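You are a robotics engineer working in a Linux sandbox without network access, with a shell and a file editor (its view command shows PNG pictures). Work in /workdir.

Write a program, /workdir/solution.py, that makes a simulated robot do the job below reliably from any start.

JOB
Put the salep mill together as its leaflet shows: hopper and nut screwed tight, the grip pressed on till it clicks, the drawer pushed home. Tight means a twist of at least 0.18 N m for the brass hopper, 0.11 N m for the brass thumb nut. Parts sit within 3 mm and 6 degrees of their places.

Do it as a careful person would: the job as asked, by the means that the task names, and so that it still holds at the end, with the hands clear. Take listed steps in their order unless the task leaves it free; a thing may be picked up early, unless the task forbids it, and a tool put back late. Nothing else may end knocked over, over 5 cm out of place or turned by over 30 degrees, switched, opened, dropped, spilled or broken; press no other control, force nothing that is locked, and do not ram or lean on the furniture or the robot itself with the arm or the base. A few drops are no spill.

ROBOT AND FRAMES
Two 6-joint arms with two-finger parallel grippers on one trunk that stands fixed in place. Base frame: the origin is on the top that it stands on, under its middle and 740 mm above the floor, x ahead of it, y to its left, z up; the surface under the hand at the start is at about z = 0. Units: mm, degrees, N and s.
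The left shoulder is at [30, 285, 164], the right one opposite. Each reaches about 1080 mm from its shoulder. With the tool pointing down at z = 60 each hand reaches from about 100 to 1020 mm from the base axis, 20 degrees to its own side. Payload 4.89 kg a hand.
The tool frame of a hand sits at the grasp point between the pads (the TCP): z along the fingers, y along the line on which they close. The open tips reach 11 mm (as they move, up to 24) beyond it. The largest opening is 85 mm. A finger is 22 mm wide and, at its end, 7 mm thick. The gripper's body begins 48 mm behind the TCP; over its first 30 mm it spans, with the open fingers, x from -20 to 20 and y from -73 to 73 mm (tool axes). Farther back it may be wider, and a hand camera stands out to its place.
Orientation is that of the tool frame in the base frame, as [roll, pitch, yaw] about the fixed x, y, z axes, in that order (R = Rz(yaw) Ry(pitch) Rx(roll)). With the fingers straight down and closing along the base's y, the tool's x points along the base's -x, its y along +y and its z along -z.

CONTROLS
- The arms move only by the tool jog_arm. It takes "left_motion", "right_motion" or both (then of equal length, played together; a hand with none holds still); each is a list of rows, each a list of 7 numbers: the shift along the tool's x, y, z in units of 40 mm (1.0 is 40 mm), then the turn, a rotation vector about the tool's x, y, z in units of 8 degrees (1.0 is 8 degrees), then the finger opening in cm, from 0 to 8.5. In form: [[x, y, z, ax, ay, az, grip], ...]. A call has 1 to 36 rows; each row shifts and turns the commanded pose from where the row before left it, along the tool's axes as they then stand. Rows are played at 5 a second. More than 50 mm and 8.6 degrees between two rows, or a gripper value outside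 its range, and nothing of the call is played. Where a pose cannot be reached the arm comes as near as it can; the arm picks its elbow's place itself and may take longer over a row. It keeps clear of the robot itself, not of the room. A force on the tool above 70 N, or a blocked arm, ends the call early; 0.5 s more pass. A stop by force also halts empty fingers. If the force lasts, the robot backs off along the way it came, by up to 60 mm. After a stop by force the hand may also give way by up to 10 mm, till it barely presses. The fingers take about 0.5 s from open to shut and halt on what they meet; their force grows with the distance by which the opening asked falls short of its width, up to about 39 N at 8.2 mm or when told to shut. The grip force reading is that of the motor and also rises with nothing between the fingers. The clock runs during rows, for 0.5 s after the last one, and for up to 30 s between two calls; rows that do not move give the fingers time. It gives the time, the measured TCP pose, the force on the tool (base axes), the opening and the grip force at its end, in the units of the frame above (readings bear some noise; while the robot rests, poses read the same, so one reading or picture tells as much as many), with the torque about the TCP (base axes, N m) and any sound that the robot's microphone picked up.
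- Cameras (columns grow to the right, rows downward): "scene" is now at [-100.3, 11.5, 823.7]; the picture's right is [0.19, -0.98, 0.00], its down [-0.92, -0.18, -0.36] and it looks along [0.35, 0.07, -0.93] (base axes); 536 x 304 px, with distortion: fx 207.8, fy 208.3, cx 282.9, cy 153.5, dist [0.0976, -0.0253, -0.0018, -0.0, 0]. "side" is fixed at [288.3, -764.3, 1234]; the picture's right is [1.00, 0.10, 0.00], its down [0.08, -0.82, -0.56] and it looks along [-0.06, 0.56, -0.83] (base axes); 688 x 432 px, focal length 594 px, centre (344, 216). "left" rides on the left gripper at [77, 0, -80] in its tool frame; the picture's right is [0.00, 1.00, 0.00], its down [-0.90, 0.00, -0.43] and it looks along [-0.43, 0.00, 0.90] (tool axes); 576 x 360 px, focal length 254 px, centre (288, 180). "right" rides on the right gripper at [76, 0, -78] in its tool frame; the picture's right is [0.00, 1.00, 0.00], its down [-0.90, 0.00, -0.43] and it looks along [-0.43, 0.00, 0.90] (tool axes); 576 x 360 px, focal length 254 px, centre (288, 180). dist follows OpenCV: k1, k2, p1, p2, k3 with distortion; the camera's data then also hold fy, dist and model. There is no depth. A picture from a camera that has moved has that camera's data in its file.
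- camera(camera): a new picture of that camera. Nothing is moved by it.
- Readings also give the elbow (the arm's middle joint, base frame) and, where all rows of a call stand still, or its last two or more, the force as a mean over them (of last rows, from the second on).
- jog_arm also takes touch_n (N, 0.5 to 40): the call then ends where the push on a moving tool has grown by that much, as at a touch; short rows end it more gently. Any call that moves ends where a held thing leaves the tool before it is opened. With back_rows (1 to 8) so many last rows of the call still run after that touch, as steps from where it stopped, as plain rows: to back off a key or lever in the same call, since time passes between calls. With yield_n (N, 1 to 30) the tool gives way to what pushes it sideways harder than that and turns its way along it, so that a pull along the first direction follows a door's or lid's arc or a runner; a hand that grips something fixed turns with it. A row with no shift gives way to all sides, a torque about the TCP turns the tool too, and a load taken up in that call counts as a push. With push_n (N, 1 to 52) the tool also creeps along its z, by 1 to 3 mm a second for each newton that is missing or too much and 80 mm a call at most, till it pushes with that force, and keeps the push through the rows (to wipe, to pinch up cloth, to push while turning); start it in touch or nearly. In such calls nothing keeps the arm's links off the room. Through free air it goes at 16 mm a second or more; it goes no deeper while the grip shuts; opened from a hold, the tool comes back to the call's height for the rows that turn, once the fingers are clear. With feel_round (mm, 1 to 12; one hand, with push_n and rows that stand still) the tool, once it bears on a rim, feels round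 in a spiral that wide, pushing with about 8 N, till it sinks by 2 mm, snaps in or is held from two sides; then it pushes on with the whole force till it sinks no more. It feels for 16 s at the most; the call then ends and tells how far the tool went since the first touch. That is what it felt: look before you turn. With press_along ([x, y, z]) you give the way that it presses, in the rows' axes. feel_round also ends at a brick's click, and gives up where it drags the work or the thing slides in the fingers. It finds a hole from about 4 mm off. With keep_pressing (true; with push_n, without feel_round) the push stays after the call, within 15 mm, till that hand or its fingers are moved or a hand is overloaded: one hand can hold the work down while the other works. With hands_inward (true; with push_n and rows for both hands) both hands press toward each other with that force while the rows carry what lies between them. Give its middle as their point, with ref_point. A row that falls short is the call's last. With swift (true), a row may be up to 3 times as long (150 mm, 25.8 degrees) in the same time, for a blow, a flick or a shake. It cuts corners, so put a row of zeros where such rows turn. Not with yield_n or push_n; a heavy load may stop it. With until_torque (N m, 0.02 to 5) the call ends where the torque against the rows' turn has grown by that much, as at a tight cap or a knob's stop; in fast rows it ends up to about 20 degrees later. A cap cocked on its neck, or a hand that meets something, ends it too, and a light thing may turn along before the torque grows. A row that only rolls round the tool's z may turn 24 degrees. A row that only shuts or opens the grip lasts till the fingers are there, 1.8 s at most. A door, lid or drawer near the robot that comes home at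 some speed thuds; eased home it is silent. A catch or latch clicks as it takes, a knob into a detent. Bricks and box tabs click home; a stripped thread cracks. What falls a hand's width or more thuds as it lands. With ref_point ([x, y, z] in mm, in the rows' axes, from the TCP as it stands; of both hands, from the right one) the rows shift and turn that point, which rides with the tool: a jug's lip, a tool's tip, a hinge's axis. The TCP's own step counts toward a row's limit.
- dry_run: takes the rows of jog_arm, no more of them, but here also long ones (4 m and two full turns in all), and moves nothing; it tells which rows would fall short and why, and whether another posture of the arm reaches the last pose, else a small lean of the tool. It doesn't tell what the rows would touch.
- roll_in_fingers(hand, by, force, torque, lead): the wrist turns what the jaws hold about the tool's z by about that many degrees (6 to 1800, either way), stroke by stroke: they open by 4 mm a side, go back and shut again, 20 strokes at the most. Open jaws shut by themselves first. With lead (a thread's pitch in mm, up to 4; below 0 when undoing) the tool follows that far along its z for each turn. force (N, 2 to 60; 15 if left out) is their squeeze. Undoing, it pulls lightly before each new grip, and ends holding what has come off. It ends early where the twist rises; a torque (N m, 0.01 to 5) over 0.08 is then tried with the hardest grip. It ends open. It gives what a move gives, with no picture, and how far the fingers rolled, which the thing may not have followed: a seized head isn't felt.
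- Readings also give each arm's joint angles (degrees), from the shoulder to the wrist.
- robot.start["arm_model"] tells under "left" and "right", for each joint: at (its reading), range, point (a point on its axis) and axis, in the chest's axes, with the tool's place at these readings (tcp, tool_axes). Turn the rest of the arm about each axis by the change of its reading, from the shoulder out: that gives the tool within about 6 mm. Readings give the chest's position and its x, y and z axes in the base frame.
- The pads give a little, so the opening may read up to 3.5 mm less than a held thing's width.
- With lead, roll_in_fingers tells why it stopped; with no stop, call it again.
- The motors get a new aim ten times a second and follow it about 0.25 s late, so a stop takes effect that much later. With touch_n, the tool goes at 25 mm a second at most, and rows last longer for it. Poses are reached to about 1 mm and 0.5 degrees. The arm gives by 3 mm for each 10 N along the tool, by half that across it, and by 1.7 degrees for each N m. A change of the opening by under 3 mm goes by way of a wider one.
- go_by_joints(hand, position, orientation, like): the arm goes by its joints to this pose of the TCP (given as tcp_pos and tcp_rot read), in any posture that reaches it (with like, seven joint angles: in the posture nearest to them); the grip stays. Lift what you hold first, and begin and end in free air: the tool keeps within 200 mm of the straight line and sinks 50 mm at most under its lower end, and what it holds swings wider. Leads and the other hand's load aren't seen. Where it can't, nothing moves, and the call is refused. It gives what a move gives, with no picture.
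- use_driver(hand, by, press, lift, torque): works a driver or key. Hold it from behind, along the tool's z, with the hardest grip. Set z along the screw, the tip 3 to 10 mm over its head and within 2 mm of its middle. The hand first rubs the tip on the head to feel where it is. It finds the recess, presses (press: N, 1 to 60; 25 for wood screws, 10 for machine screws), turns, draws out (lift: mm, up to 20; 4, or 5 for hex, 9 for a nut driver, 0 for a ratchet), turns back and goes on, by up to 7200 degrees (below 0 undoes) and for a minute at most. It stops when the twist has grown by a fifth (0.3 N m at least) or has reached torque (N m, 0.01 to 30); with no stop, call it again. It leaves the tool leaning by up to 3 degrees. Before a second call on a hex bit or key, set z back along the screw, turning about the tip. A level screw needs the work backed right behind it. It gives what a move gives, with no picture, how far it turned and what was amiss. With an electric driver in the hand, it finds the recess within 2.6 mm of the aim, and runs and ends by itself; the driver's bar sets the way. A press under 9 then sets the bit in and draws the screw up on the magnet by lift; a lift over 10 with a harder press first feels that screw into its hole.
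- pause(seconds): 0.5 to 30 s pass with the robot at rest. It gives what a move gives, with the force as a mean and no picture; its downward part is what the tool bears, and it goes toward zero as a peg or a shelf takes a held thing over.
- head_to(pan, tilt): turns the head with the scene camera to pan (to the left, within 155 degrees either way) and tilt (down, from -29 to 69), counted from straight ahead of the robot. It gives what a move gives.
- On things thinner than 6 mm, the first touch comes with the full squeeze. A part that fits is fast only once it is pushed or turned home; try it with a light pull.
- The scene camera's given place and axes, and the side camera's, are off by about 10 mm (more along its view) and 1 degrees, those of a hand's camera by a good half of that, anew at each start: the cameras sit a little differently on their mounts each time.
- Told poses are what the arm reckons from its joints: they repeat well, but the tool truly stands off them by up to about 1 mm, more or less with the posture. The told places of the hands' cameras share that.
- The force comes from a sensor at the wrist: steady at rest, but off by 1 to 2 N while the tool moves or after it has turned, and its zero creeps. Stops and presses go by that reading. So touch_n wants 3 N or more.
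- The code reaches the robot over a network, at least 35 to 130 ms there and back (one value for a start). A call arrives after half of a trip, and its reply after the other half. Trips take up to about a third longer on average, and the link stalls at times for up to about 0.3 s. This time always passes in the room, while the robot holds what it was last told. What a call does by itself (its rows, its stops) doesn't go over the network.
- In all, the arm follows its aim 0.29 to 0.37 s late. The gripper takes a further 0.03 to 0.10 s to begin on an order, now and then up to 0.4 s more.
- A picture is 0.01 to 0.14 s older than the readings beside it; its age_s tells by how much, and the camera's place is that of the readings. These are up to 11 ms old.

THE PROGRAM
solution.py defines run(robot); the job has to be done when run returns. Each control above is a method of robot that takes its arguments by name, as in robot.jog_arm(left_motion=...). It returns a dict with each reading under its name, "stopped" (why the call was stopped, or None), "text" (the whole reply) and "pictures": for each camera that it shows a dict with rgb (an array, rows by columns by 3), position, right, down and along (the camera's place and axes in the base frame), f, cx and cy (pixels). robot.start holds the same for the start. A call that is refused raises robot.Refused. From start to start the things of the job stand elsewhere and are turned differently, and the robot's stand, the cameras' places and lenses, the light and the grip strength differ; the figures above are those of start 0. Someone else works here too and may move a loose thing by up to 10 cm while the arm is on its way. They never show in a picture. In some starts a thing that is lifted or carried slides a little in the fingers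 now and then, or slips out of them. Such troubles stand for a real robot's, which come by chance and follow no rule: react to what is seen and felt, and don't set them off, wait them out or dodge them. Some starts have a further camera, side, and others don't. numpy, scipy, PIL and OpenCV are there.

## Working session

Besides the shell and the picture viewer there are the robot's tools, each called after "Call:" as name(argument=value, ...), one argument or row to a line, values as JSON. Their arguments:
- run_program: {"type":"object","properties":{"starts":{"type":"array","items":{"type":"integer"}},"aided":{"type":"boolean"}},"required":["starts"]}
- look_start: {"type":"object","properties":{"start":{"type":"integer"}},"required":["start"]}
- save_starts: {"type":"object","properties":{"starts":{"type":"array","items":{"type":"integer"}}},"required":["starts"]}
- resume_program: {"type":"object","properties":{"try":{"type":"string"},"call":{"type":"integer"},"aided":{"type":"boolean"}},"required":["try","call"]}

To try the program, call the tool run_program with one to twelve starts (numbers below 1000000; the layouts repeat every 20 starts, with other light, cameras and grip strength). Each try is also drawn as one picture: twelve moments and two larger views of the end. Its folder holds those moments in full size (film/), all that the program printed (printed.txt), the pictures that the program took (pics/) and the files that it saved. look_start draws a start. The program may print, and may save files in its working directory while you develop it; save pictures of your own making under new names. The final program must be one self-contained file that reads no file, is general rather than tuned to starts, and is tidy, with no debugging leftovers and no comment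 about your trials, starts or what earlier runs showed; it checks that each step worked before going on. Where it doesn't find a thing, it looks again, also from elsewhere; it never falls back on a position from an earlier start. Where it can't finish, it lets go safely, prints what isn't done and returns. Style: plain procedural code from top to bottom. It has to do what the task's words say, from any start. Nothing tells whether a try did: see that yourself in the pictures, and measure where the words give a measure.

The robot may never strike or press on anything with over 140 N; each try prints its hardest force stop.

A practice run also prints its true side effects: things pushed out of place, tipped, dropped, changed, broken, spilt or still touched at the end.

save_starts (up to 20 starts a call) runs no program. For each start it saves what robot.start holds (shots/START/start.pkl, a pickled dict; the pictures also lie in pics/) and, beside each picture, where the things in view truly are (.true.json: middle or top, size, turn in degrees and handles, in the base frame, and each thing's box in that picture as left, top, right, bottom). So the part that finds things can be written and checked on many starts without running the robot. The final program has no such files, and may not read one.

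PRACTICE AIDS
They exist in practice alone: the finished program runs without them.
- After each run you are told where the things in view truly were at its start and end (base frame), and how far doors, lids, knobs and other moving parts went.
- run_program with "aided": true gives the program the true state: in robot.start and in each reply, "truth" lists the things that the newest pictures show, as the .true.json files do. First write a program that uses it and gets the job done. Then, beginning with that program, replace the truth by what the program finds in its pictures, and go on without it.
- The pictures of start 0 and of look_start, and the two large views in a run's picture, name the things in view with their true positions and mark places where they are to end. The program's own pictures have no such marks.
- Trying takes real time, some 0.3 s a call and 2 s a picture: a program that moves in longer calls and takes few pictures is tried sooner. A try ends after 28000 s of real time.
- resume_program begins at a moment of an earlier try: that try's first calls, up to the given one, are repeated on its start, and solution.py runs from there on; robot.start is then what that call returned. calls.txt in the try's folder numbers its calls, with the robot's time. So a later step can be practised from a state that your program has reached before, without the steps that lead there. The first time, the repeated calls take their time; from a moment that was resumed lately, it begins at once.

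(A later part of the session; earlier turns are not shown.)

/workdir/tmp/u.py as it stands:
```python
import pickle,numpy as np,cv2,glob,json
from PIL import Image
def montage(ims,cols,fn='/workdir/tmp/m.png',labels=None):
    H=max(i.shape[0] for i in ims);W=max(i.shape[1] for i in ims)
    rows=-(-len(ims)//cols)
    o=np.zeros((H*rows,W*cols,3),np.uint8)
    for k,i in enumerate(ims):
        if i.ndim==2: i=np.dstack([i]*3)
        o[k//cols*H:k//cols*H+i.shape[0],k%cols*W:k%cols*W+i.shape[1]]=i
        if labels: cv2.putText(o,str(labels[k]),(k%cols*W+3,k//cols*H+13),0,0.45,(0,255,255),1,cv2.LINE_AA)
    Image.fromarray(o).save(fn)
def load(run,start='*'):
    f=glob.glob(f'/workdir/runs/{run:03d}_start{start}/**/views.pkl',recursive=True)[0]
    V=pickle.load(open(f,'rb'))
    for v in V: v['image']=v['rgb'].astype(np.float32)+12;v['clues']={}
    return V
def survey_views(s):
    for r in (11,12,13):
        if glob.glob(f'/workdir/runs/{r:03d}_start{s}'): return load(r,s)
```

```bash
cd /workdir && cat src/h_plan.py src/j_run.py src/dev.py
```

```text
# ---------------------------------------------------------------- choosing grips and places

YAWS = range(0, 360, 15)
PITCHES = (0, 12, -12, 25, -25, 38, -38, 50, -50, 90, -90, 125, -125)
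GRIPS = dict(   # the point between the pads, the width there, the hand's yaws, how far the tips may reach past it, dislike
    box=[((0, 0, 76), 48.5, YAWS, (4,), 0)],
    drawer=[((0, -26, 24), 57, (270,), (10, 4), 0), ((0, -26, 24), 57, (90,), (10, 4), 0.7),
            ((0, 0, 24), 57, (90, 270), (10,), 0.5), ((0, 26, 24), 57, (90, 270), (10,), 1)]
    + [((x, 0, 28), 3.2, (90, 270), (8,), 5) for x in (-26.8, 26.8)]
    + [((x, y, 28), 3.2, (0, 180), (4,), 5) for x in (-10, 10) for y in (-42.8, 42.8)],
    spindle=[((0, 0, 66), 12, YAWS, (8,), 0), ((0, 0, 48), 12, YAWS, (3, 0), 0.5)],
    ring=[((0, 0, 16), 39.2, YAWS, (8, 2), 0)],
    hopper=[((0, 0, 42), 57.8, YAWS, (10,), 0)],
    cover=[((0, 0, 17.3), 20, YAWS, (3.6, 0), 0), ((0, 0, 8), 58, YAWS, (5, 1), 1.5)],
    crank=[((-1, 0, 4.5), 22.1, (0, 15, 165, 180, 195, 345), (2.9,), 0), ((28, 0, 4.8), 11.4, (0, 180), (3.2, 0), 2),
           ((48, 0, 4.8), 11.4, (0, 180), (3.2, 0), 4)],
    nut=[((0, 0, 8.6), 25.7, YAWS, (4.6, 1), 0)],
    grip=[((0, 0, 19), 23.7, YAWS, (8, 2), 0)])
LEANS = dict(   # the leans in which a part may be put down: it either stays so or falls back on its foot
    drawer=(0, 90), spindle=(96.5,), ring=(0, 30, 60, 90), hopper=(0, 30, 90), cover=(0, 30, 65), crank=(0,),
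    nut=(0, 28, 60), grip=(0, 90))


@functools.lru_cache(maxsize=None)
def grasps_of(name):
    """(dislike, the tool's pose in the thing's frame, width) for each grip that touches it with the pads alone."""
    grasps = []
    for point, width, yaws, depths, dislike in GRIPS[name]:
        for yaw, pitch, depth in itertools.product(yaws, PITCHES, depths):
            grasp = shift(*point) @ turn(z=yaw) @ turn(y=pitch) @ DOWN @ shift(z=depth - tip_reach(width))
            if box_gaps(hand_boxes(width + 3), apply(inv(grasp), THINGS[name]["point"])).min() > 0.4:
                grasps.append((dislike + abs(pitch - 2) / 12 + 0.2 * (depths[0] - depth), grasp, width))
    return sorted(grasps, key=lambda grasp: grasp[0])


def judge(hand, *groups, other_pose=None):
    """A function that gives the worst strain on a way of tool poses that is entered from above."""
    room, known = surroundings(hand, *groups, other_pose=other_pose), {}

    def cost(way, opening):
        spins = [posture_at(hand, pose)[5] for pose in way] if len(way) > 1 else []
        worst = np.inf if (np.abs(np.diff(spins)) > 180).any() else 0.0
        for pose in way + [shift(z=110) @ way[0]]:
            key = np.rint(50 * pose + 0.123).tobytes(), opening
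            if worst < np.inf and key not in known:
                known[key] = strain(hand, pose, opening, room) + staleness(hand, pose, balked)
            worst = max(worst, known.get(key, np.inf))
        return worst

    return cost


def best_way(cost, ways, grasp, opening):
    """The cost and the number of the easiest of a thing's ways, when it is held by a grasp."""
    return min((cost([pose @ grasp for pose in way], opening), k) for k, way in enumerate(ways))


def choose_grasp(name, ways):
    """The best (hand, grasp, width) for taking a thing and leading it along one of the ways, or None."""
    best, lowest = None, np.inf
    if name in ROUND and tilt(world[name]) > 3:
        world[name] = world[name] @ turn(z=heading(world[name][2]))
    for hand in HANDS if ways else ():
        taking, leading = judge(hand, around(name), [(name, world[name])]), judge(hand, around(name))
        for dislike, grasp, width in grasps_of(name):
            tool = world[name] @ grasp
            if dislike + 2 < lowest and abs(tool[2, 1]) < 0.35:
                cost = dislike + 3 * abs(tool[2, 1]) + taking([tool], width + SLACK)
                if cost + 1 < lowest:
                    cost += best_way(leading, ways, grasp, width + SLACK)[0]
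                    best, lowest = ((hand, grasp, width), cost) if cost < lowest else (best, lowest)
    return best


def choose_way(hand, ways):
    """The number of the best way for what the hand holds, or None."""
    _, in_hand, width = held[hand]
    cost, number = best_way(judge(hand, around()), ways, inv(in_hand), width + SLACK) if ways else (np.inf, None)
    return number if cost < np.inf else None


def at_box(ways):
    return [[world["box"] @ pose for pose in way] for way in ways]


def lane_gap(box, points):
    """How near some points come to the room that the drawer and the hand need before the box."""
    lane = np.array([[(-31, 0, 21), (31, 56, 60)], [(-48, 0, 34), (48, 40, 80)], [(-74, 0, 78), (74, 50, 130)]])
    return box_gaps(lane, apply(inv(box @ shift(y=-110)), points))


def free_places(name, pose, lean):
    """Ways to put a thing down, in a given lean, at a few free spots near a pose; lying, its top points outward."""
    thing, spots = THINGS[name], np.mgrid[160:500:15, -400:401:15, 0:1].reshape(3, -1).T.astype(float)
    half = np.hypot(*apply(turn(y=lean), thing["point"] - thing["middle"]).T[:2]).max()
    room = cKDTree(cloud(around(name))[:, :2]).query(spots[:, :2])[0] - half
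    if "drawer" not in mill:
        room = np.minimum(room, lane_gap(world["box"], spots + 80 * UP) + 25 - half)
    uneven = np.ptp(ground(spots[:, None] + np.c_[arc(half + 5), np.zeros(SIDES)]), axis=1)
    cost = (np.linalg.norm(spots - pose[:3, 3], axis=1) + np.abs(spots[:, 0] - 320) + 80 * uneven
            - np.where(room > 10, 8 * np.minimum(room, 50), -np.inf))
    chosen = []
    while len(chosen) < 4 and cost.min() < np.inf:
        chosen.append(spots[cost.argmin()])
        cost[(np.linalg.norm(spots - chosen[-1], axis=1) < 90) | (cost > cost.min() + 600)] = np.inf
    stances = [turn(z=yaw) @ turn(y=lean) @ turn(z=spin) @ shift(*-thing["middle"]) for yaw in YAWS for spin in (YAWS[::2] if lean else [0])]
    return [[shift(*spot + (ground(spot) - apply(stance, thing["point"])[:, 2].min()) * UP) @ stance]
            for spot in chosen for stance in stances if lean < 80 or stance[1, 2] * np.sign(spot[1]) > 0.85]


def roomier_places():
    """Ways to shift the box, the shortest first, after which its drawer's lane is clear of all that can't be set aside."""
    box, fixed = world["box"], cloud([(name, world[name]) for name in BOARDS + ("leaflet", "spindle") if name in world])
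    others, foot = cloud(around("box")), np.array([[(-70, 0, 0), (70, 70, 90)]])
    rim = THINGS["box"]["point"][THINGS["box"]["point"][:, 2] < 1] * 1.06
    moves = sorted(itertools.product(range(-96, 97, 8), range(-96, 97, 8), range(-88, 89, 8)),
                   key=lambda m: max(np.hypot(*m[:2]) / 50, abs(m[2]) / 30) + 0.002 * np.abs(m).sum())
    for x, y, yaw in moves:
        way = [nudged(box, share * np.array([x, y, 0, 0, 0, yaw])) for share in (1, 0.5)]
        if (lane_gap(way[0], CAMERA_POST[:, :3]) > CAMERA_POST[:, 3]).all() and lane_gap(way[0], fixed).min() > 5 + 3 * any((x, y, yaw)):
            if not any((x, y, yaw)) or all(ground(apply(pose, rim)).max() == 0
                                           and box_gaps(foot, apply(inv(pose), others)).min() > 5 for pose in way):
                yield way


# ---------------------------------------------------------------- the job

STEPS = [("find the parts", take_stock), ("slide the drawer in", slide_drawer_in), ("push the drawer home", push_drawer_home),
         ("stand the spindle in the box", insert, "spindle"), ("seat the ring burr", insert, "ring"),
         ("set the hopper on", insert, "hopper"), ("screw the hopper tight", screw_tight, "hopper"),
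         ("put the cover on", insert, "cover"), ("put the crank on", insert, "crank"), ("set the nut on", insert, "nut"),
         ("screw the nut tight", tighten_nut), ("turn the crank to the side", swing_crank),
         ("press the grip on", insert, "grip"), ("see that the drawer is still home", push_drawer_home)]
TRIES = 10


def clear_hands(keep_load=False):
    """Get both hands up; where both are at the mill, the upper one leaves first."""
    upper, lower = sorted(HANDS, key=lambda hand: -aims[hand][2, 3])
    for hand in (upper, lower):
        if hand in held:
            rise(hand)
        else:
            let_go(hand)
        park(upper)
    search("box")
    for hand in [] if keep_load else list(held):
        put_down(hand)


def attempt(robot, step, *arguments):
    """Do a step, starting afresh after each setback and with a new grip after every third; returns whether it got done."""
    with_load = 0
    for count in range(TRIES):
        try:
            if count:
                clear_hands(keep_load=with_load < 3)
            step(*arguments)
            balked.clear()
            return True
        except (Setback, robot.Refused) as trouble:
            print(f"Setback: {trouble}.")
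            with_load = with_load % 3 + 1 if held else 0
            if step is not take_stock and count % 2:
                lost["box"] = apply(world["box"], (0, 0, 40))
    return False


def run(robot):
    link.update(robot=robot, readings=robot.start, heard=[])
    for hand in HANDS:
        aims[hand], jaws[hand] = tool_pose(hand), min(opening_of(hand), 85)
        move(hand, shift(z=max(0, 340 - aims[hand][2, 3])) @ aims[hand], pace=30, rest=0)
    left = list(STEPS)
    while left and attempt(robot, *left[0][1:]):
        left.pop(0)
    attempt(robot, clear_hands)
    for hand in HANDS:
        attempt(robot, park, hand)
    print("Not done: " + "; ".join(step[0] for step in left) + "." if left else "The mill is put together.")


# ================================================================ development only
import pickle,time,traceback
NAMES={'box':'mill box','spindle':'burr spindle','ring':'ring burr','hopper':'brass hopper','cover':'hopper cover','nut':'brass thumb nut','grip':'wooden grip','crank':'mill crank','drawer':'powder drawer'}
CENTRE={'box':(0,0,40),'spindle':(0,0,53),'ring':(0,0,10),'hopper':(0,0,27.5),'cover':(0,0,11),'nut':(0,0,10.25),'grip':(0,0,16.25),'crank':(35,0,12.5),'drawer':(0,-9,17)}
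TRUTH={};VIEWS=[];STATES={};LOG=open('log.txt','w')
def say(*a): print('#',*a,file=LOG,flush=True)
def brief(T): return 'None' if T is None else f'{np.round(T[:3,3],1).tolist()} y{heading(T[:3,0]):.1f} t{tilt(T):.1f}'
def err(n,P):
    t=TRUTH.get(NAMES.get(n))
    return '' if not t or P is None else f" ERR {np.round(apply(P,CENTRE[n])-t['centre'],1).tolist()} true y{t['yaw']} t{t['tilt']}"
class Spy:
    def __init__(self,robot):
        self.robot=robot;self.start=robot.start;self.Refused=robot.Refused;self.n=0;self.t=0;self.note(robot.start)
    def note(self,r):
        for t in r.get('truth') or []:
            o=TRUTH.get(t['name']);TRUTH[t['name']]=t
            n=[k for k in world if NAMES.get(k)==t['name']]
            if o and n and np.linalg.norm(np.subtract(o['centre'],t['centre']))>8 and np.linalg.norm(apply(world[n[0]],CENTRE[n[0]])-t['centre'])>8: say('TRULY MOVED',t['name'],o['centre'],o['yaw'],t['centre'],t['yaw'],t['tilt'])
    def __getattr__(self,name):
        def f(**kw):
            self.n+=1
            r=getattr(self.robot,name)(**kw);self.t=r.get('time_s') or self.t
            h=kw.get('hand') or ('left' if 'left_motion' in kw else 'right')
            opts=' '.join(f'{k[:5]}={len(v) if k.endswith("motion") else v}' for k,v in kw.items() if k!='press_along')
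            extra=[l[:110] for l in r['text'].split('\n') if not l.startswith(('left_','right_','left joints','right joints','chest','head','time_s','taken'))]
            print(self.n,name[:4],opts,self.t,*[r.get(h+k,'') for k in('_tcp_pos','_tcp_rot','_ft_force','_wrist_torque','_opening','_finger_force')],(extra or '') if name!='camera' else f'view {len(VIEWS)}',file=LOG,flush=True)
            self.note(r)
            if name=='camera': self.pic=r
            return r
        return f
def spy_on(name,text):
    inner=globals()[name]
    def outer(*a,**k):
        t=time.process_time();r=inner(*a,**k);t=time.process_time()-t;x=text(r,*a)
        if x is not None: say(name,x,f'({t:.0f}s)' if t>3 else '')
        return r
    globals()[name]=outer
_look,_attempt,_run=look,attempt,run
def look(hand):
    v=_look(hand)
    VIEWS.append({**{k:x for k,x in v.items() if k not in('image','clues')},'rgb':link['robot'].pic['pictures'][hand]['rgb'],'truth':dict(TRUTH),'call':link['robot'].n,'mounts':dict(mounts),'world':dict(world),'mill':dict(mill),'by':[f.name for f in traceback.extract_stack()[-4:-1]]})
    return v
def attempt(robot,step,*a):
    say('STEP',step.__name__,*a,'call',robot.n,'t',robot.t)
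    STATES[robot.n]=pickle.dumps(dict(step=(step.__name__,)+a,world=world,mill=mill,lost=lost,mounts=mounts,aims=aims,jaws=jaws,held=held))
    return _attempt(robot,step,*a)
class Setback(Exception):
    def __init__(self,m): super().__init__(m);say('SETBACK',m,{k:v for k,v in LAST.items() if k in m} or '')
LAST={}
_refine=refine
def refine(n,g,v):
    r=_refine(n,g,v);LAST.setdefault(n,[]).append(round(float(r[1]),2));return r
_fit=fit
def fit(n,*a,**k):
    r=_fit(n,*a,**k);LAST['fit']=LAST.get('fit',[])[-1:]+[round(float(r[1]),2)];return r
_check=check_load
def check_load(h,v):
    b=held[h][1]
    try: _check(h,v)
    finally: d=held[h][1];say('load',held[h][0],LAST['fit'],(d-b)[:3,3].round(1).tolist(),rotvec(d@inv(b)).round(1).tolist(),err(held[h][0],v['tool']@d))
spy_on('spot',lambda r,n,*a:(LAST.pop(n,0),f'{n} {brief(r[0])} {r[1]:.2f}'+err(n,r[0]))[1])
spy_on('follow',lambda r,n,*a:f'{n} {LAST.pop(n,0)} d{r:.1f} {brief(world[n])}'+err(n,world[n]))
spy_on('fit_mount',lambda r,h,*a:f'{h} {(inv(NOMINAL_MOUNT)@mounts[h])[:3,3].round(1)} {r[1].round(2)}')
spy_on('face_front',lambda r,*a:brief(world['box'])+err('box',world['box']))
spy_on('choose_grasp',lambda r,n,*a:f'{n} '+(f'{r[0]} {brief(r[1])} {posture_at(r[0],world[n]@r[1]).round()}' if r else 'None'))
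spy_on('height_over',lambda r,h,s:brief(inv(s)@tool_pose(h)@held[h][1]))
spy_on('sight_box',lambda r,*a:brief(r)+f" {LAST['fit'][-1]}")
spy_on('sight_part',lambda r,n,*a:None if n=='drawer' else f'{n} {brief(r[0])} {r[1]:.2f}')
spy_on('sight_drawer',lambda r,*a:f'{r:.1f}'+err('drawer',world['box']@mill['drawer']))
spy_on('twist_tight',lambda r,*a:r)
def report():
    T=TRUTH
    if len(T)<9: return
    B=shift(*T['mill box']['centre'])@turn(z=T['mill box']['yaw'])@shift(z=-40);o=[]
    for n in PARTS:
        t=T[NAMES[n]];S=turn(z=T['mill crank']['yaw']-T['mill box']['yaw'])@SEATS[n] if n in('crank','grip') else SEATS[n]
        o.append(f"{n[:3]} {np.linalg.norm(apply(B@S,CENTRE[n])-t['centre']):.1f}/{t['tilt']}")
    say('REPORT',*o,'crank dir',wrap(T['mill crank']['yaw']-T['mill box']['yaw']))
def run(robot):
    robot=Spy(robot)
    try:
        if RESUME is None: return _run(robot)
        S=pickle.loads(RESUME);link.update(robot=robot,readings=robot.start,heard=[])
        for k in('world','lost','mounts','aims','jaws','held'): globals()[k].update(S[k])
        for n,p in S['mill'].items(): add_to_mill(n,p)
        for st in STEPS[[(s[1].__name__,)+s[2:] for s in STEPS].index(S['step']):][:COUNT]:
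            if not attempt(robot,*st[1:]): break
    except Exception: say(traceback.format_exc());print(traceback.format_exc()[-600:])
    finally: report();say('cpu',time.process_time());pickle.dump(VIEWS,open('views.pkl','wb'));pickle.dump(STATES,open('states.pkl','wb'))
```

```bash
cd /workdir && cat src/i_skills.py
```

```text
# ---------------------------------------------------------------- taking and putting down

def come_down(hand, goal):
    """Lower the hand to a pose, feeling for the last of the way."""
    if aims[hand][2, 3] > goal[2, 3] + 50:
        reach(hand, shift(z=aims[hand][2, 3] - goal[2, 3] - 5) @ goal, shift(z=40) @ goal, rest=0)
    reach(hand, shift(z=0.8 * (aims[hand][2, 3] - goal[2, 3])) @ goal, goal, pace=5, touch_n=6)


def take(name, hand, grasp, width):
    """Shut the hand on a thing, having looked that it is still there."""
    travel(hand, world[name] @ grasp, width + SLACK)
    if review(look(hand), name) > 12:
        raise Setback(f"the {name} or a thing near it has moved")
    goal = world[name] @ grasp
    clear = apply(world[name], THINGS[name]["point"])[:, 2].max() - apply(goal, hand_corners(width))[:, 2].min() + 15
    if aims[hand][2, 3] > goal[2, 3] + max(clear, 35) + 15:
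        reach(hand, shift(z=max(clear, 35)) @ goal)
        if follow(name, look(hand)) > 12:
            raise Setback(f"the {name} has moved")
    come_down(hand, world[name] @ grasp)
    in_hand = inv(tool_pose(hand)) @ world[name]
    set_jaws(hand, 0)
    if not -4.5 < opening_of(hand) - width < 2.5:
        balked.append((hand, aims[hand]))
        raise Setback(f"the fingers missed the {name}")
    return in_hand


def pick(name, choice):
    hand, grasp, width = choice
    held[hand] = name, take(name, hand, grasp, width), width
    del world[name]
    move(hand, shift(z=45) @ aims[hand])
    check_load(hand, look(hand))
    return hand


def check_load(hand, view):
    """Measure how the load sits in the fingers, where it may have slid or tipped between the pads."""
    name, in_hand, width = held[hand]
    own = [dict(view, tool=np.eye(4), held=[])]
    pose, score = fit(name, in_hand, own, [0.7, 0.7, 0.4, 0.5, 0.7, 1], (4, 3, 2, 2))
    slides = [(0, 0, 0)] + [(x, z, angle) for x in (-5, 0, 5) for z in (0, 6) for angle in (-12, 0, 12)] * bool(score < FOUND)
    slid, better = max((fit(name, shift(x, 0, z + 15) @ turn(y=angle) @ shift(z=-15) @ in_hand, own, [5, 0.7, 5, 0.5, 10, 1],
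                            (10, 7, 5, 3, 2, 2)) for x, z, angle in slides), key=lambda found: found[1])
    held[hand] = name, slid if better > score + 0.05 else pose, width
    if max(score, better) < STILL:
        raise Setback(f"the {name} sits askew in the fingers")


def let_go(hand):
    """Open the fingers and rise clear."""
    if hand in held:
        name, in_hand, width = held.pop(hand)
        world[name] = tool_pose(hand) @ in_hand
        set_jaws(hand, width + SLACK)
    elif jaws[hand] == 0 and opening_of(hand) > 1:
        set_jaws(hand, opening_of(hand) + SLACK)
    rise(hand)


def put_down(hand):
    """Set the load down at a free spot, as upright as the grip allows."""
    name, in_hand, _ = held[hand]
    for lean in LEANS[name]:
        ways = free_places(name, aims[hand], lean)
        number = choose_way(hand, ways)
        if number is not None:
            goal = ways[number][0] @ inv(in_hand)
            travel(hand, goal)
            reach(hand, shift(z=30) @ goal, rest=0)
            if not move(hand, shift(z=5) @ goal, pace=4, rest=0, touch_n=5):
                move(hand, shift(z=-2) @ goal, pace=1.5, touch_n=4)
            return let_go(hand)
    raise Setback(f"there is no place to put the {name} down")


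def set_aside(name):
    """Move a part to a free spot; returns whether it could be taken."""
    for lean in LEANS[name]:
        choice = choose_grasp(name, free_places(name, world[name], lean))
        if choice:
            put_down(pick(name, choice))
            return True
    return False


def get_hold(name, ways):
    """Take a part so that it can be led along one of its ways, first moving it or its neighbours if need be."""
    for hand in list(held):
        if held[hand][0] == name and choose_way(hand, at_box(ways)) is not None:
            return hand
        put_down(hand)
    for _ in range(4):
        search(name)
        choice = choose_grasp(name, at_box(ways))
        if choice:
            return pick(name, choice)
        neighbours = sorted((part for part in PARTS if part in world and part not in lost),
                            key=lambda part: apart(world[part], world[name])[0])
        any(set_aside(part) for part in neighbours[:3])
    raise Setback(f"no grip on the {name} lets it be fitted")


def fetch(name, ways):
    """Bring a part to above the start of one of its ways (in the box's frame). Returns the hand and that way."""
    hand = get_hold(name, ways)
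    for _ in range(3):
        number = choose_way(hand, at_box(ways))
        if number is None:
            break
        travel(hand, world["box"] @ ways[number][0] @ inv(held[hand][1]))
        view, in_hand = look(hand), held[hand][1]
        check_load(hand, view)
        if review(dict(view, held=load_of(hand)), "box") < 12 and max(apart(in_hand, held[hand][1])) < 4:
            return hand, ways[number]
    raise Setback(f"the {name} can't be brought to its place as it is held")


# ---------------------------------------------------------------- fitting the parts

SEATS = dict(drawer=shift(0, -5, 22), spindle=shift(z=58.6), ring=shift(z=70), hopper=shift(z=70), cover=shift(z=118.9),
             crank=shift(z=143.5), nut=shift(z=152), grip=shift(CRANK_THROW, 0, 151.5))
DROPS = dict(   # heights over its seat: where a part is about to meet its close fit, and where the hand leaves it
    spindle=(15, 0), ring=(13, 2.5), hopper=(14, 4.4), cover=(22, 0), crank=(24, 0), nut=(17, 6.8), grip=(21, 0))
THREADS = dict(  # pitch, twist that ends the running down, final twist, and how far the arm leans on the part meanwhile
    hopper=(2.0, 0.07, 0.28, 4.5), nut=(1.0, 0.18, 0.16, 0.0))


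def add_to_mill(name, seat):
    """Make a fitted part a piece of the box's shape."""
    world.pop(name, None)
    mill[name] = seat
    solids = [dict(solid, pose=place @ solid["pose"]) for part, place in mill.items() for solid in SOLIDS[part]]
    THINGS["box"] = shape(SOLIDS["box"] + solids, *GRAIN["box"])
    sketch.cache_clear()


def sight_box(view):
    """The box's pose as closely as one picture tells it, with the arm's own small errors taken in."""
    follow("box", view)
    return fit("box", world["box"], [view], [2, 2, 0.7, 0.15, 0.15, 2], (3, 2, 2), around("box"))[0]


def sight_part(name, expected, view, box):
    """A part's pose in the box's frame as a picture shows it near where it is expected, and how well that fits."""
    others = [("bare box", box)] + [(part, box @ place) for part, place in mill.items() if part != name]
    spread = [4, 4, 0.5, 0.5, 0.5, 4] if name == "drawer" else [0.7, 0.7, 3, 2, 2, 4]
    pose, score = fit(name, box @ expected, [view], spread, (6, 4, 3, 2, 2), others)
    return inv(box) @ pose, score


def view_of_box(point):
    """A picture of a point of the box's frame."""
    views = look_at(apply(world["box"], point), 220)
    if not views:
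        raise Setback("there is no room to look at the box")
    return views[0]


def work_at_box(ways, opening, hands=HANDS, other_pose=None):
    """Bring an empty hand down to the start of the easiest of some tool ways (box's frame). Returns the hand and way."""
    (cost, number), hand = min((best_way(judge(hand, around("box"), [("box", world["box"])], other_pose=other_pose),
                                         at_box(ways), np.eye(4), opening), hand) for hand in hands)
    if cost == np.inf:
        raise Setback("there is no room for the hand at the box")
    travel(hand, world["box"] @ ways[number][0], opening, alone=other_pose is None)
    if review(look(hand), "box") > 6:
        raise Setback("the box or a thing near it has moved")
    come_down(hand, world["box"] @ ways[number][0])
    return hand, ways[number]


def make_room():
    """Clear the lane before the box: shift the box if it faces something that stays put, and move parts aside."""
    for way in itertools.islice(roomier_places(), 10):
        if max(apart(way[0], world["box"])) < 1:
            break
        choice = choose_grasp("box", [way])
        if choice:
            hand, in_hand = choice[0], take("box", *choice)
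            lift = shift(z=2.5)
            reach(hand, lift @ aims[hand], lift @ way[0] @ inv(in_hand), way[0] @ inv(in_hand), pace=4)
            world["box"] = way[0]
            let_go(hand)
            follow("box", look(hand))
            break
    for name, pose in around("box", "drawer", "leaflet", *BOARDS):
        if lane_gap(world["box"], cloud([(name, pose)])).min() < 3:
            search(name)
            set_aside(name)


def slide_drawer_in():
    if not held:
        make_room()
    hand, (outside, inside) = fetch("drawer", [[shift(0, out, 2) @ SEATS["drawer"] for out in (-98, -46)]])
    come_down(hand, world["box"] @ outside @ inv(held[hand][1]))
    view = look(hand)
    check_load(hand, view)
    if follow("box", view) > 6:
        raise Setback("the box has moved")
    outside, goal = (world["box"] @ pose @ inv(held[hand][1]) for pose in (outside, inside))
    move(hand, outside, goal, pace=4, touch_n=5)
    if apart(tool_pose(hand), goal)[0] > 6 or not move(hand, shift(z=-7) @ goal, pace=1.2, touch_n=3):
        move(hand, outside, pace=6)
        raise Setback("the drawer missed its opening")
    let_go(hand)
    add_to_mill("drawer", shift(z=-2) @ inside)


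def sight_drawer(view):
    """Measure how far the drawer stands out of the box."""
    box = sight_box(view)
    pose, score = max((sight_part("drawer", shift(y=-out) @ SEATS["drawer"], view, box) for out in range(0, 60, 5)),
                      key=lambda found: found[1])
    if score < STILL:
        balked.append((view["hand"], view["tool"]))
        raise Setback("the drawer is not to be seen in the box")
    add_to_mill("drawer", pose)
    return SEATS["drawer"][1, 3] - pose[1, 3]


def push_drawer_home():
    """Push on the knob with shut fingers till the drawer is seen to be home."""
    view, knob = view_of_box((0, -70, 39)), SEATS["drawer"] @ shift(0, -62, 11)
    for _ in range(3):
        out = sight_drawer(view)
        if out < 1.8:
            return
        ends = [knob @ turn(x=lean) @ shift(y=-half) @ turn(z=yaw) @ DOWN @ shift(z=-tip_reach(0))
                for lean in (0, 20, 35) for yaw, half in ((90, 11), (270, 11), (0, 13), (180, 13))]
        body = cloud([("bare box", np.eye(4))] + [part for part in mill.items() if part[0] != "drawer"])
        hand, (start,) = work_at_box([[shift(y=-out - 8) @ end] for end in ends
                                      if box_gaps(hand_boxes(0), apply(inv(end), body)).min() > 3], 0)
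        move(hand, world["box"] @ shift(y=out + 3) @ start, pace=4, rest=0, touch_n=5)
        move(hand, world["box"] @ shift(y=out + 15) @ start, pace=1.2, touch_n=4)
        move(hand, world["box"] @ shift(y=out) @ start, rest=0)
        rise(hand)
        view = look(hand)
    raise Setback("the drawer does not go home")


def height_over(hand, seat):
    return (inv(seat) @ tool_pose(hand) @ held[hand][1])[2, 3]


def press(hand, force, *goals, **options):
    """Bear down with a force, standing still or going through some poses."""
    move(hand, *goals, rest=1 if goals else 5, push_n=force, press_along=(-aims[hand][2, :3]).tolist(), **options)
    aims[hand] = tool_pose(hand)


def turn_till_it_drops(hand, seat, depth, strokes):
    """Bear lightly on the load and turn it to and fro about its own axis till it sinks to a depth."""
    for stroke in strokes:
        if height_over(hand, seat) < depth:
            return
        in_hand = held[hand][1]
        press(hand, 4, *(aims[hand] @ in_hand @ turn(z=angle) @ inv(in_hand) for angle in np.linspace(0, stroke, 9)[1:]))


def insert(name):
    """Lower a part into its seat from above, feeling for the fit where it catches."""
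    entry, rest = DROPS[name]
    seat = SEATS[name] if name != "grip" else turn(z=heading(mill["crank"][:, 0])) @ SEATS[name]
    sweep = (0, 70) if name == "crank" else (0,)
    hand, way = fetch(name, [[shift(z=rest) @ seat @ turn(z=yaw + extra) for extra in sweep]
                             for yaw in ((0, 180) if name == "ring" else YAWS)])
    seat, above = shift(z=-rest) @ way[0], shift(z=entry)
    come_down(hand, above @ world["box"] @ seat @ inv(held[hand][1]))
    view, before = look(hand), world["box"]
    check_load(hand, view)
    box = sight_box(view)
    if apart(box, before)[0] > 4:
        raise Setback("the box has moved")
    if name == "grip":
        seat[:2, 3] = apply(sight_part("crank", mill["crank"], view, box)[0], (CRANK_THROW, 0, 20))[:2]
    goal, link["heard"] = box @ seat @ inv(held[hand][1]), []
    move(hand, above @ goal)
    settle(hand, above @ goal, held[hand][1][:3, 3])
    move(hand, shift(z=rest - 1.5) @ goal, pace=1.5, touch_n=5)
    if height_over(hand, box @ seat) > rest + (11 if name == "crank" else 2):
        press(hand, 8, feel_round=3)
    turn_till_it_drops(hand, box @ seat, rest + 2, dict(crank=[14] * 5 + [-14] * 5, ring=[12, -12, -12]).get(name, []))
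    if name != "ring":
        press(hand, 8)
    if not -3.5 < height_over(hand, box @ seat) - rest < 2:
        balked.append((hand, aims[hand]))
        raise Setback(f"the {name} did not sink into its seat")
    let_go(hand)
    view = look(hand)
    pose, score = sight_part(name, shift(z=-rest * (name == "ring")) @ inv(box) @ world[name], view, sight_box(view))
    off = inv(seat) @ pose
    if score < STILL or np.hypot(*off[:2, 3]) > 3 or off[2, 3] > 2.5 + rest * (name in THREADS) or tilt(off) > 6:
        lost[name] = world[name][:3, 3]
        raise Setback(f"the {name} does not sit in its seat")
    add_to_mill(name, shift(z=rest * (name in THREADS)) @ seat @ turn(z=heading(off[:, 0])))


def axis_ways(name, angles):
    """Ways for the hand to grip a fitted part from straight above and turn it clockwise by some angles."""
    (_, _, height), width, _, depths, _ = GRIPS[name][0]
    grip = shift(z=mill[name][2, 3] + height - depths[0] + tip_reach(width))
    return [[grip @ turn(z=yaw - angle) @ DOWN for angle in angles] for yaw in YAWS], width + SLACK


def twist_tight(hand, torque, lean):
    """Grip what lies between the fingers and turn it in small steps; returns whether it stood up to the torque."""
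    set_jaws(hand, 0)
    move(hand, shift(z=-lean) @ aims[hand], pace=2, rest=2)
    idle, twists = twist_on(hand), []
    while len(twists) < 25 and min(twists[-2:], default=0) < torque:
        move(hand, aims[hand] @ turn(z=1 if max(twists, default=0) > 0.7 * torque else 2), rest=2)
        twists.append(twist_on(hand) - idle)
    move(hand, shift(z=lean) @ aims[hand], rest=0)
    set_jaws(hand, opening_of(hand) + SLACK)
    return sorted(twists)[-2:][0] > 0.85 * torque


def screw_tight(name, hands=HANDS, other_pose=None):
    """Run a part down its thread and tighten it."""
    pitch, snug, tight, lean = THREADS[name]
    hand, way = work_at_box(*axis_ways(name, (0, -40, 55, 110)), hands, other_pose)
    start = world["box"] @ way[0]
    lowest = start[2, 3] - (mill[name][2, 3] - SEATS[name][2, 3])
    set_jaws(hand, 0)
    if abs(opening_of(hand) - GRIPS[name][0][1]) > 4.5:
        raise Setback(f"the fingers missed the {name}")
    press(hand, 5)
    for _ in range(6):
        stopped = call("roll_in_fingers", hand=hand, by=860, force=10, torque=snug, lead=pitch)
        aims[hand], jaws[hand] = tool_pose(hand), opening_of(hand)
        if stopped and "twist" not in stopped:
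            raise Setback(f"turning the {name} failed: {stopped}")
        start[:3, 3] = *aims[hand][:2, 3], max(aims[hand][2, 3], lowest)
        reach(hand, start)
        if stopped and twist_tight(hand, tight, lean):
            break
    else:
        raise Setback(f"the {name} does not come tight")
    rise(hand)
    view = look(hand)
    add_to_mill(name, SEATS[name])
    pose, score = sight_part(name, SEATS[name], view, sight_box(view))
    if score < STILL or apart(pose, SEATS[name])[0] > 3:
        raise Setback(f"the {name} is tight but not down in its seat")
    return hand


def tighten_nut():
    """Stand one hand's fingers in the crank's way, so that the spindle can't turn along, and screw the nut tight."""
    stops = [[turn(z=side + yaw - heading(world["box"][:, 0])) @ shift(CRANK_THROW, 0, 147) @ turn(y=55) @ DOWN
              @ turn(z=180) @ shift(z=6 - tip_reach(0))] for side in (90, -90) for yaw in range(-60, 61, 15)]
    holder, _ = work_at_box(stops, 0)
    park(screw_tight("nut", [OTHER[holder]], aims[holder]))
    move(holder, aims[holder] @ shift(z=-35))


def sight_crank(view):
    """Measure where the crank points; returns that as an angle from the box's x axis."""
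    box = sight_box(view)
    pose = best_turn("crank", box @ SEATS["crank"] @ turn(y=1.5), [view], [("nut", box @ mill["nut"])], range(0, 360, 2))
    pose, score = sight_part("crank", inv(box) @ pose, view, box)
    if score < STILL:
        balked.append((view["hand"], view["tool"]))
        raise Setback("the crank is not to be seen")
    add_to_mill("crank", SEATS["crank"] @ turn(z=heading(pose[:, 0])) @ turn(y=1.5))
    return heading(pose[:, 0])


def swing_crank():
    """Turn the spindle forward, by its nut, till the crank points to the side as on the leaflet."""
    view = view_of_box((0, 0, 175))
    for _ in range(4):
        angle = (sight_crank(view) + 20) % 360 - 20
        if abs(angle) < 3:
            return
        hand, way = work_at_box(*axis_ways("nut", np.linspace(0, min(angle, 270), 4)))
        set_jaws(hand, 0)
        move(hand, *(world["box"] @ pose for pose in way[1:]))
        let_go(hand)
        view = look(hand)
    sight_crank(view)
```

```bash
cd /workdir && cat tmp/ed.py tmp/show.py tmp/lg.py tmp/mock.py; echo ------; cat tmp/ev.py tmp/ev2.py; ls runs; ls tmp
```

```text
def sub(fn,a,b):
    fn='/workdir/src/'+fn if '/' not in fn else fn
    s=open(fn).read();assert s.count(a)==1,(fn,a,s.count(a));open(fn,'w').write(s.replace(a,b))
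def put(fn,name,new):
    """replace top-level def `name` by text"""
    import re
    fn='/workdir/src/'+fn
    s=open(fn).read();i=s.index('\ndef '+name+'(')+1
    m=re.search(r'\n\n\n(?=\S)',s[i:]);j=i+m.start() if m else len(s)-1
    open(fn,'w').write(s[:i]+new.strip('\n')+s[j:] if new else s[:i]+s[j+3:])
# usage: show.py run start name idx... ; crops round the thing with overlay
exec(open('/workdir/tmp/lib.py').read())
def setup(v):
    mounts.update(v['mounts']);world.clear();world.update(v['world']);mill.clear();THINGS['box']=THINGS['bare box']
    for n,p in v['mill'].items(): mill[n]=p
    if mill: add_to_mill(n,p)
    sketch.cache_clear()
def crop(v,name,P,size=300,over=True,full=False,rad=None,extra=()):
    th=THINGS[name];C=inv(camera_pose(v))@P;c=project(v,C,th['middle']);r=1.35*(rad or th['radius'])*v['f']/apply(C,th['middle'])[2]
    k=size/(2*r);M=np.array([[k,0,size/2-k*c[0]],[0,k,size/2-k*c[1]]]);sz=(size,size)
    if full: k=size/576;M=np.array([[k,0,0],[0,k,0.]]);sz=(size,int(size*360/576))
    im=cv2.warpAffine(v['rgb'],M,sz,flags=cv2.INTER_CUBIC)
    if over:
      for n,Q in [(name,P)]+list(extra):
        th=THINGS[n];C=inv(camera_pose(v))@Q
        s=outline(th,inv(C)[:3,3])[0];vis=in_sight(v,C,th['point'][s],blockers_of(dict(v,held=[h for h in v['held'] if h[0]!=n]),around(n,'box' if n in mill else n)))
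        for (a,b),ok in zip(project(v,C,th['point'][s])@M[:,:2].T+M[:,2],vis):
            if 0<=a<sz[0]-1 and 0<=b<sz[1]-1: im[int(b+.5),int(a+.5)]=(0,255,0) if ok else (255,0,0)
    return im
if __name__=='__main__' and sys.argv[0].endswith('show.py'):
    V=load(int(sys.argv[1]),sys.argv[2]);n=sys.argv[3];ims=[];L=[]
    if len(sys.argv)==4:
        for i,v in enumerate(V): print(i,v['call'],v['hand'][0],'/'.join(v['by'][-2:]),end='; ')
        sys.exit()
    for i in map(int,sys.argv[4:]):
        v=V[i];setup(v)
        if n=='full': ims.append(crop(v,'box',world['box'],576,full=True,extra=around('box','leaflet',*BOARDS)+[(a,v['tool']@b) for a,b in v['held']]));L.append(i);continue
        W=V[min(i+1,len(V)-1)]['world']
        P=v['tool']@v['held'][0][1] if v['held'] and v['held'][0][0]==n else W.get(n,world.get(n)) if n in W or n in world else world['box']@mill.get(n,SEATS[n])
        ims+=[crop(v,n,P,280,False),crop(v,n,P,280)];L+=[i,'']
    montage(ims,2 if n=='full' else 4,labels=L)
# lg.py run/start pattern before after [max]
import sys,re
r,s=sys.argv[1].split('/');L=open(f'/workdir/runs/{int(r):03d}_start{s}/log.txt').read().splitlines()
def short(l):
    l=re.sub(r'\(?(left|right) hand\)?:? ?','',l);l=l.replace('the force on the tool changed by as much as was asked','TOUCH').replace('jog_ ','').replace('came camer=','cam ').replace(', ',',').replace('stopped in row','ST')
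    l=re.sub(r"; the commanded[^']*",'',l)
    if not l.startswith('#') and '-t' not in sys.argv:
        l=re.sub(r'(\[[^\]]*\]) (\[[^\]]*\]) (\[[^\]]*\]) (\[[^\]]*\])',lambda m:m[1]+' '+re.sub(r'\.\d','',m[2])+' '+m[3],l,count=1)
    return l[:190]
if __name__=='__main__':
  b,a=int(sys.argv[3]),int(sys.argv[4]);last=-1;n=0
  for i,l in enumerate(L):
    if re.search(sys.argv[2],l):
        n+=1
        if len(sys.argv)>5 and sys.argv[5][0]!='-' and str(n) not in sys.argv[5].split(','): continue
        if i-b>last+1 and a+b: print('--')
        for j in range(max(i-b,last+1),min(len(L),i+a+1)): print(short(L[j]));last=j
exec(open('/workdir/tmp/lib.py').read())
import time
S={}
class R:
    Refused=KeyboardInterrupt
    def rd(self,stopped=None):
        r=dict(stopped=stopped,text='heard: snap')
        for h in HANDS: r.update({h+'_tcp_pos':S[h][:3,3],h+'_tcp_rot':Rotation.from_matrix(S[h][:3,:3]).as_euler('xyz',degrees=True),h+'_opening':S[h+'o'],h+'_wrist_torque':[0,0,0],h+'_ft_force':[0,0,0]})
        return r
    def jog_arm(self,**k):
        for h in HANDS:
            for r in k.get(h+'_motion',[]):
                assert np.linalg.norm(r[:3])<=1.25 and (np.linalg.norm(r[3:6])<=8.6/8 or (np.abs(r[:5]).max()<1e-9 and abs(r[5])<=3)) and 0<=r[6]<=8.5,r
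                S[h]=S[h]@shift(*np.multiply(r[:3],40))@turn(*np.multiply(r[3:6],8));S['t']+=max(.2,('touch_n' in k)*np.linalg.norm(r[:3])*40/25)
                if r[6]>0: S[h+'o']=r[6]*10
                elif S[h+'j']>0: S[h+'o']=max(0,S[h+'o']-SLACK) if not any(r[:6]) else 0
                S[h+'j']=r[6]
                q=posture_at(h,S[h])
                if abs(q[5])>172: S['w'].add('spin')
                g=ball_gap(np.vstack(arm_links(h,S[h])+[np.c_[apply(S[h],hand_corners(30)),np.zeros(112)]]),np.vstack(arm_links(OTHER[h],S[OTHER[h]])+[np.c_[apply(S[OTHER[h]],hand_corners(30)),np.zeros(112)]]));S['g']=min(S['g'],g)
        S['t']+=.65;return self.rd('touch' if k.get('touch_n')==3 else None)
    def roll_in_fingers(self,hand,**k): S[hand+'o']+=13;S[hand+'j']=1;return self.rd('twist')
def look(h): return dict(hand=h,tool=S[h])
def follow(*a,**k): return 0
review=check_load=follow
def sight_box(v): return world['box']
def sight_part(n,e,v,b): return e,1-abs(e[1,3])/1000
def sight_drawer(v):
    S['d']=S.get('d',0)+1
    if S['d']%3==1: return 46
    add_to_mill('drawer',SEATS['drawer']);return 0
def search(n): lost.pop(n,0)
def twist_tight(*a): return True
def sight_crank(v):
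    a=heading(mill['crank'][:,0]);add_to_mill('crank',SEATS['crank']);return a
_c=choose_grasp
def choose_grasp(n,w):
    t=time.time();r=_c(n,w);print(n[:3],r and f'{r[0][0]}{180-tilt(r[1]):.0f}',*([f'({time.time()-t:.0f}s)']*(time.time()-t>3)),end=' ');return r
for s in map(int,sys.argv[1:]):
    d=pickle.load(open(f'/workdir/shots/{s}/start.pkl','rb'));r=R();r.start=d
    world.clear();mill.clear();held.clear();THINGS['box']=THINGS['bare box'];world.update(pickle.load(open(f'/workdir/tmp/world{s}.pkl','rb')));world['leaflet'][2,3]=0;B=world['box']
    if s==3: world['spindle']=shift(197,367,10)
    if s==5: world['nut']=shift(535,-157,0)
    S.update(t=0,g=999,w=set())
    for h in HANDS: S[h]=shift(*d[h+'_tcp_pos'])@DOWN;S[h+'o']=85;S[h+'j']=8.5
    STEPS[0]=('',lambda:0);TRIES=2;t=time.time();print(s,end=': ')
    _p=print;print=lambda *a,**k:_p(*[str(x)[:60] for x in a],end=' ');run(r);print=_p;print(f"   sim {S['t']:.0f}s cpu {time.time()-t:.0f}s armgap {S['g']:.0f}",S['w'] or '',np.round(apart(B,world['box'])),flush=True)
------
exec(open('/workdir/tmp/show.py').read())
R=sum([pickle.load(open(f'/workdir/tmp/{k}.pkl','rb')) for k in('m1','m2')],[]);cur=None;out=[];ims=[]
for rs,i,n,P,ok in R:
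    if cur is None or cur[0]!=rs: r,s=rs.split('/');V=pickle.load(open(f'/workdir/runs/{int(r):03d}_start{s}/views.pkl','rb'))
    if cur!=(rs,i):
        v=dict(V[i]);v['image']=v['rgb'].astype(np.float32)+12;v['clues']={};setup(v);cur=rs,i;K={}
        for m,Q in world.items():
            C=inv(camera_pose(v))@Q;th=THINGS[m];s=outline(th,inv(C)[:3,3])[0];s=s[in_sight(v,C,th['point'][s],[])]
            if len(s): K[m]=np.hstack(edge_normals(v,C,th,s))
    th=THINGS[n];C=inv(camera_pose(v))@P;s,sil=outline(th,inv(C)[:3,3]);vis=in_sight(v,C,th['point'][s],blockers_of(v,around(n)));s,sil=s[vis],sil[vis]
    if len(s)<5: continue
    uv,nm=edge_normals(v,C,th,s);o,p=nearest_edges(v,uv,nm,2)
    k=np.vstack([x for m,x in K.items() if m!=n]+[np.zeros((1,4))]);d,j=cKDTree(k[:,:2]).query(uv)
    taken=(d<5)&(np.abs(((uv-k[j,:2])*k[j,2:]).sum(1))<2.5)&(np.abs((nm*k[j,2:]).sum(1))>.95)
    out.append(dict(id=(rs,i),n=n,ok=ok,uv=uv,nm=nm,o=o,p=p,sil=sil,taken=taken,vis=vis.mean(),col=colour_match(n,P,[v],around(n)),im=crop(v,n,P,140),P=P))
pickle.dump(out,open('/workdir/tmp/ev.pkl','wb'))
import pickle,numpy as np,sys
sys.path.insert(0,'/workdir/tmp');from u import *
from scipy.spatial import cKDTree
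D=pickle.load(open('/workdir/tmp/ev.pkl','rb'))
def score(d,dedupe,expl,iso,vis):
    met=d['p']*np.exp(-(d['o']/.9)**2);w=np.ones(len(met))
    if dedupe: w=1/cKDTree(d['uv']).query_ball_point(d['uv'],1.5,return_length=True);w/=w.mean()
    if expl: met=met*np.where(d['taken'],expl,1)
    s=w@met/(w.sum()+5)
    if iso:
        a=np.radians(np.arange(0,180,15));c=(d['nm']@[np.cos(a),np.sin(a)])**4*w[:,None];s=(1-iso)*s+iso*(met@c/(c.sum(0)+2)).min()
    return s*(.5+.5*min(1,d['col']/.6))*(min(1,.4+d['vis']) if vis else 1)
for m in [(0,0,0,0),(1,0,0,0),(0,.3,0,0),(0,0,.5,0),(0,0,1,0),(0,.3,.5,0),(1,.3,.5,0),(0,.3,1,0),(0,.3,.5,1)]:
    S=np.array([score(d,*m) for d in D]);ok=np.array([d['ok'] for d in D])>0
    print(m,'true',np.percentile(S[ok],[0,2,10,50]).round(2),'false',np.percentile(S[~ok],[100,98,90,50]).round(2),'inv',(S[ok][:,None]<S[~ok]).mean().round(4))
S=np.array([score(d,0,.3,.5,0) for d in D]);o=np.argsort(S);k=[i for i in o if ok[i]][:16]+[i for i in o[::-1] if not ok[i]][:16]
montage([D[i]['im'] for i in k],8,labels=[f"{D[i]['n']} {S[i]:.2f}" for i in k])
002_start0
003_start0
004_start0
005_start17
006_start18
007_start17
008_start17
009_start17
010_start17
011_start1
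011_start12
011_start13
011_start6
012_start0
012_start10
012_start11
012_start14
012_start15
012_start2
012_start3
012_start4
012_start5
012_start7
012_start8
012_start9
013_start16
013_start17
013_start18
013_start19
014_start17
015_start0
015_start3
015_start6
015_start9
016_start0
016_start12
016_start13
016_start3
016_start6
016_start9
ba.py
cal.pkl
cal.py
col.py
cover.py
det.py
ed.py
ev.pkl
ev.py
ev2.py
fd2.py
fitdims.py
front.py
lg.py
lib.py
log.txt
lug.py
lug2.py
lugcases.pkl
m.png
m1.pkl
m2.pkl
mk.py
mock.py
mounts.pkl
o1
o2
plot.py
scene0.png
scene1.png
show.py
side0.png
side1.png
slips.py
still.pkl
still.py
sum.py
t1.py
t2.py
t3.py
t4.py
tw.py
u.py
v1.py
v2.py
v3.py
world0.pkl
world1.pkl
world10.pkl
world11.pkl
world12.pkl
world13.pkl
world14.pkl
world15.pkl
world16.pkl
world17.pkl
world18.pkl
world19.pkl
world2.pkl
world3.pkl
world4.pkl
world5.pkl
world6.pkl
world7.pkl
world8.pkl
world9.pkl
```

```bash
cd /workdir && cat tmp/slips.py tmp/lib.py; python tmp/slips.py 2>&1 | tail -40; for d in runs/015* runs/016*; do echo $d $(grep -c 'slipped' $d/log.txt) $(grep SETBACK $d/log.txt | cut -c11-50 | sort | uniq -c | sort -rn | head -8 | tr -s ' ' | tr '\n' ';'); done
```

```text
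import sys,re,glob
for f in sorted(sum([glob.glob(f'/workdir/runs/{int(r):03d}_start*/log.txt') for r in sys.argv[1:]],[])):
    L=open(f).read().splitlines();lifts=0;t0=0;last='';o=[]
    for i,l in enumerate(L):
        if l.startswith('# follow') and not l.startswith('# follow box'): last=l
        m=re.match(r'\d+ jog_ \w+=3 ([\d.]+) (\[.*?\]).* ([\d.]+) ([\d.]+) ',l)
        if m and float(m[4])>15 and 'touch=6' in L[i-1] and re.match(r'\d+ jog_ \w+=5 \d',L[i+1]+' ')or m and float(m[4])>15 and 'TRULY' in L[i+1]: lifts+=1;t0=float(m[1]);p0=eval(m[2])
        m=re.search(r'SETBACK the (\w+) slipped',l)
        if m:
            p=[x for x in L[:i] if x[0]!='#'][-1];q=re.search(r' ([\d.]+) (\[.*?\])',p);sp=[x for x in L[i:] if x.startswith('# spot '+m[1])]
            g=re.search(r'(\[.*?\]).* t([\d.]+) ([\d.]+) (ERR .*)?',sp[0]) if sp else None
            o.append(f"  {m[1]} dt {float(q[1])-t0:.1f} from {[round(x) for x in p0]} at {[round(x) for x in eval(q[2])]} -> "+(f"{[round(x) for x in eval(g[1])]} t{g[2]} {g[3]} {(g[4] or '').split('true')[-1][:12]}" if g else '?'))
    print(f.split('/')[-2],'lifts',lifts,'slips',len(o));print('\n'.join(o)) if o else 0
import sys,os;sys.path.insert(0,'/workdir/tmp')
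from u import *
for f in sorted(glob.glob('/workdir/src/[a-k]_*.py')): exec(compile(open(f).read(),f,'exec'))
NAMES={'box':'mill box','spindle':'burr spindle','ring':'ring burr','hopper':'brass hopper','cover':'hopper cover','nut':'brass thumb nut','grip':'wooden grip','crank':'mill crank','drawer':'powder drawer','leaflet':'mill leaflet','left board':'burr board','right board':'crank board'}
CENTRE={'box':(0,0,40),'spindle':(0,0,53),'ring':(0,0,10),'hopper':(0,0,27.5),'cover':(0,0,11),'nut':(0,0,10.25),'grip':(0,0,16.25),'crank':(35,0,12.5),'drawer':(0,-9,17),'leaflet':(0,0,133),'left board':(0,0,16),'right board':(0,0,16)}
def tp(truth,n):
    t=truth[NAMES[n]]
    return shift(*t['centre'])@turn(0,0,t['yaw']+(90 if n=='leaflet' or 'board' in n else 0))@shift(*-np.array(CENTRE[n],float))
def brief(T): return f'{np.round(T[:3,3],1).tolist()} yaw {heading(T[:3,0]):.1f} tilt {tilt(T):.1f}'
def rectify(v,P,u0,u1,w0,w1,k=2,grid=20):
    U,W=np.meshgrid(np.arange(u0,u1,1/k),np.arange(w0,w1,1/k))
    im=np.ascontiguousarray(sample(v['rgb'],project(v,inv(camera_pose(v))@P,np.dstack([U,W,0*U])),cv2.INTER_CUBIC))
    if grid:
      for a in range(int(np.ceil(u0/grid))*grid,u1,grid):
        for b in range(int(np.ceil(w0/grid))*grid,w1,grid): cv2.drawMarker(im,(int((a-u0)*k),int((b-w0)*k)),(255,0,0) if a and b else (0,255,255),cv2.MARKER_CROSS,4)
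    return im
runs/015_start0 0 8 the ring or a thing near it has moved; 1 the right hand did not get to its place ; 1 the left hand did not get to its place (;
runs/015_start3 0 6 the ring or a thing near it has moved; 1 the ring has moved; 1 the ring did not sink into its seat;
runs/015_start6 0 4 the box is not where it was; 3 the right hand did not get to its place ; 3 the left hand did not get to its place (; 1 the drawer is not where it was;
runs/015_start9 0 5 the ring or a thing near it has moved; 3 the ring has moved; 2 the spindle is not where it was;
runs/016_start0 7 3 the spindle slipped out of the fingers ; 2 the ring slipped out of the fingers ; 1 turning the nut failed: the grip shut on; 1 the spindle is not where it was {'spindl; 1 the right hand did not get to its place ; 1 the nut slipped out of the fingers ; 1 the left hand did not get to its place (; 1 the fingers missed the spindle ;
runs/016_start12 9 7 no grip on the crank lets it be fitted {; 4 the spindle slipped out of the fingers ; 1 the nut slipped out of the fingers ; 1 the grip slipped out of the fingers ; 1 the fingers missed the spindle ; 1 the drawer slipped out of the fingers ; 1 the drawer is not where it was {'drawer'; 1 the crank slipped out of the fingers ;
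runs/016_start13 2 2 no grip on the grip lets it be fitted {'; 1 the right hand did not get to its place ; 1 the grip slipped out of the fingers ; 1 the drawer has moved ; 1 the crank slipped out of the fingers ;
runs/016_start3 1 1 the drawer slipped out of the fingers ; 1 the cover has moved ;
runs/016_start6 1 6 the ring is not where it was {'ring': [0; 3 the ring or a thing near it has moved ; 1 the ring slipped out of the fingers ;
runs/016_start9 0 4 the ring or a thing near it has moved ; 4 the ring is not where it was {'ring': [0; 1 the ring does not sit in its seat ; 1 the fingers missed the ring ; 1 the drawer missed its opening ;
```

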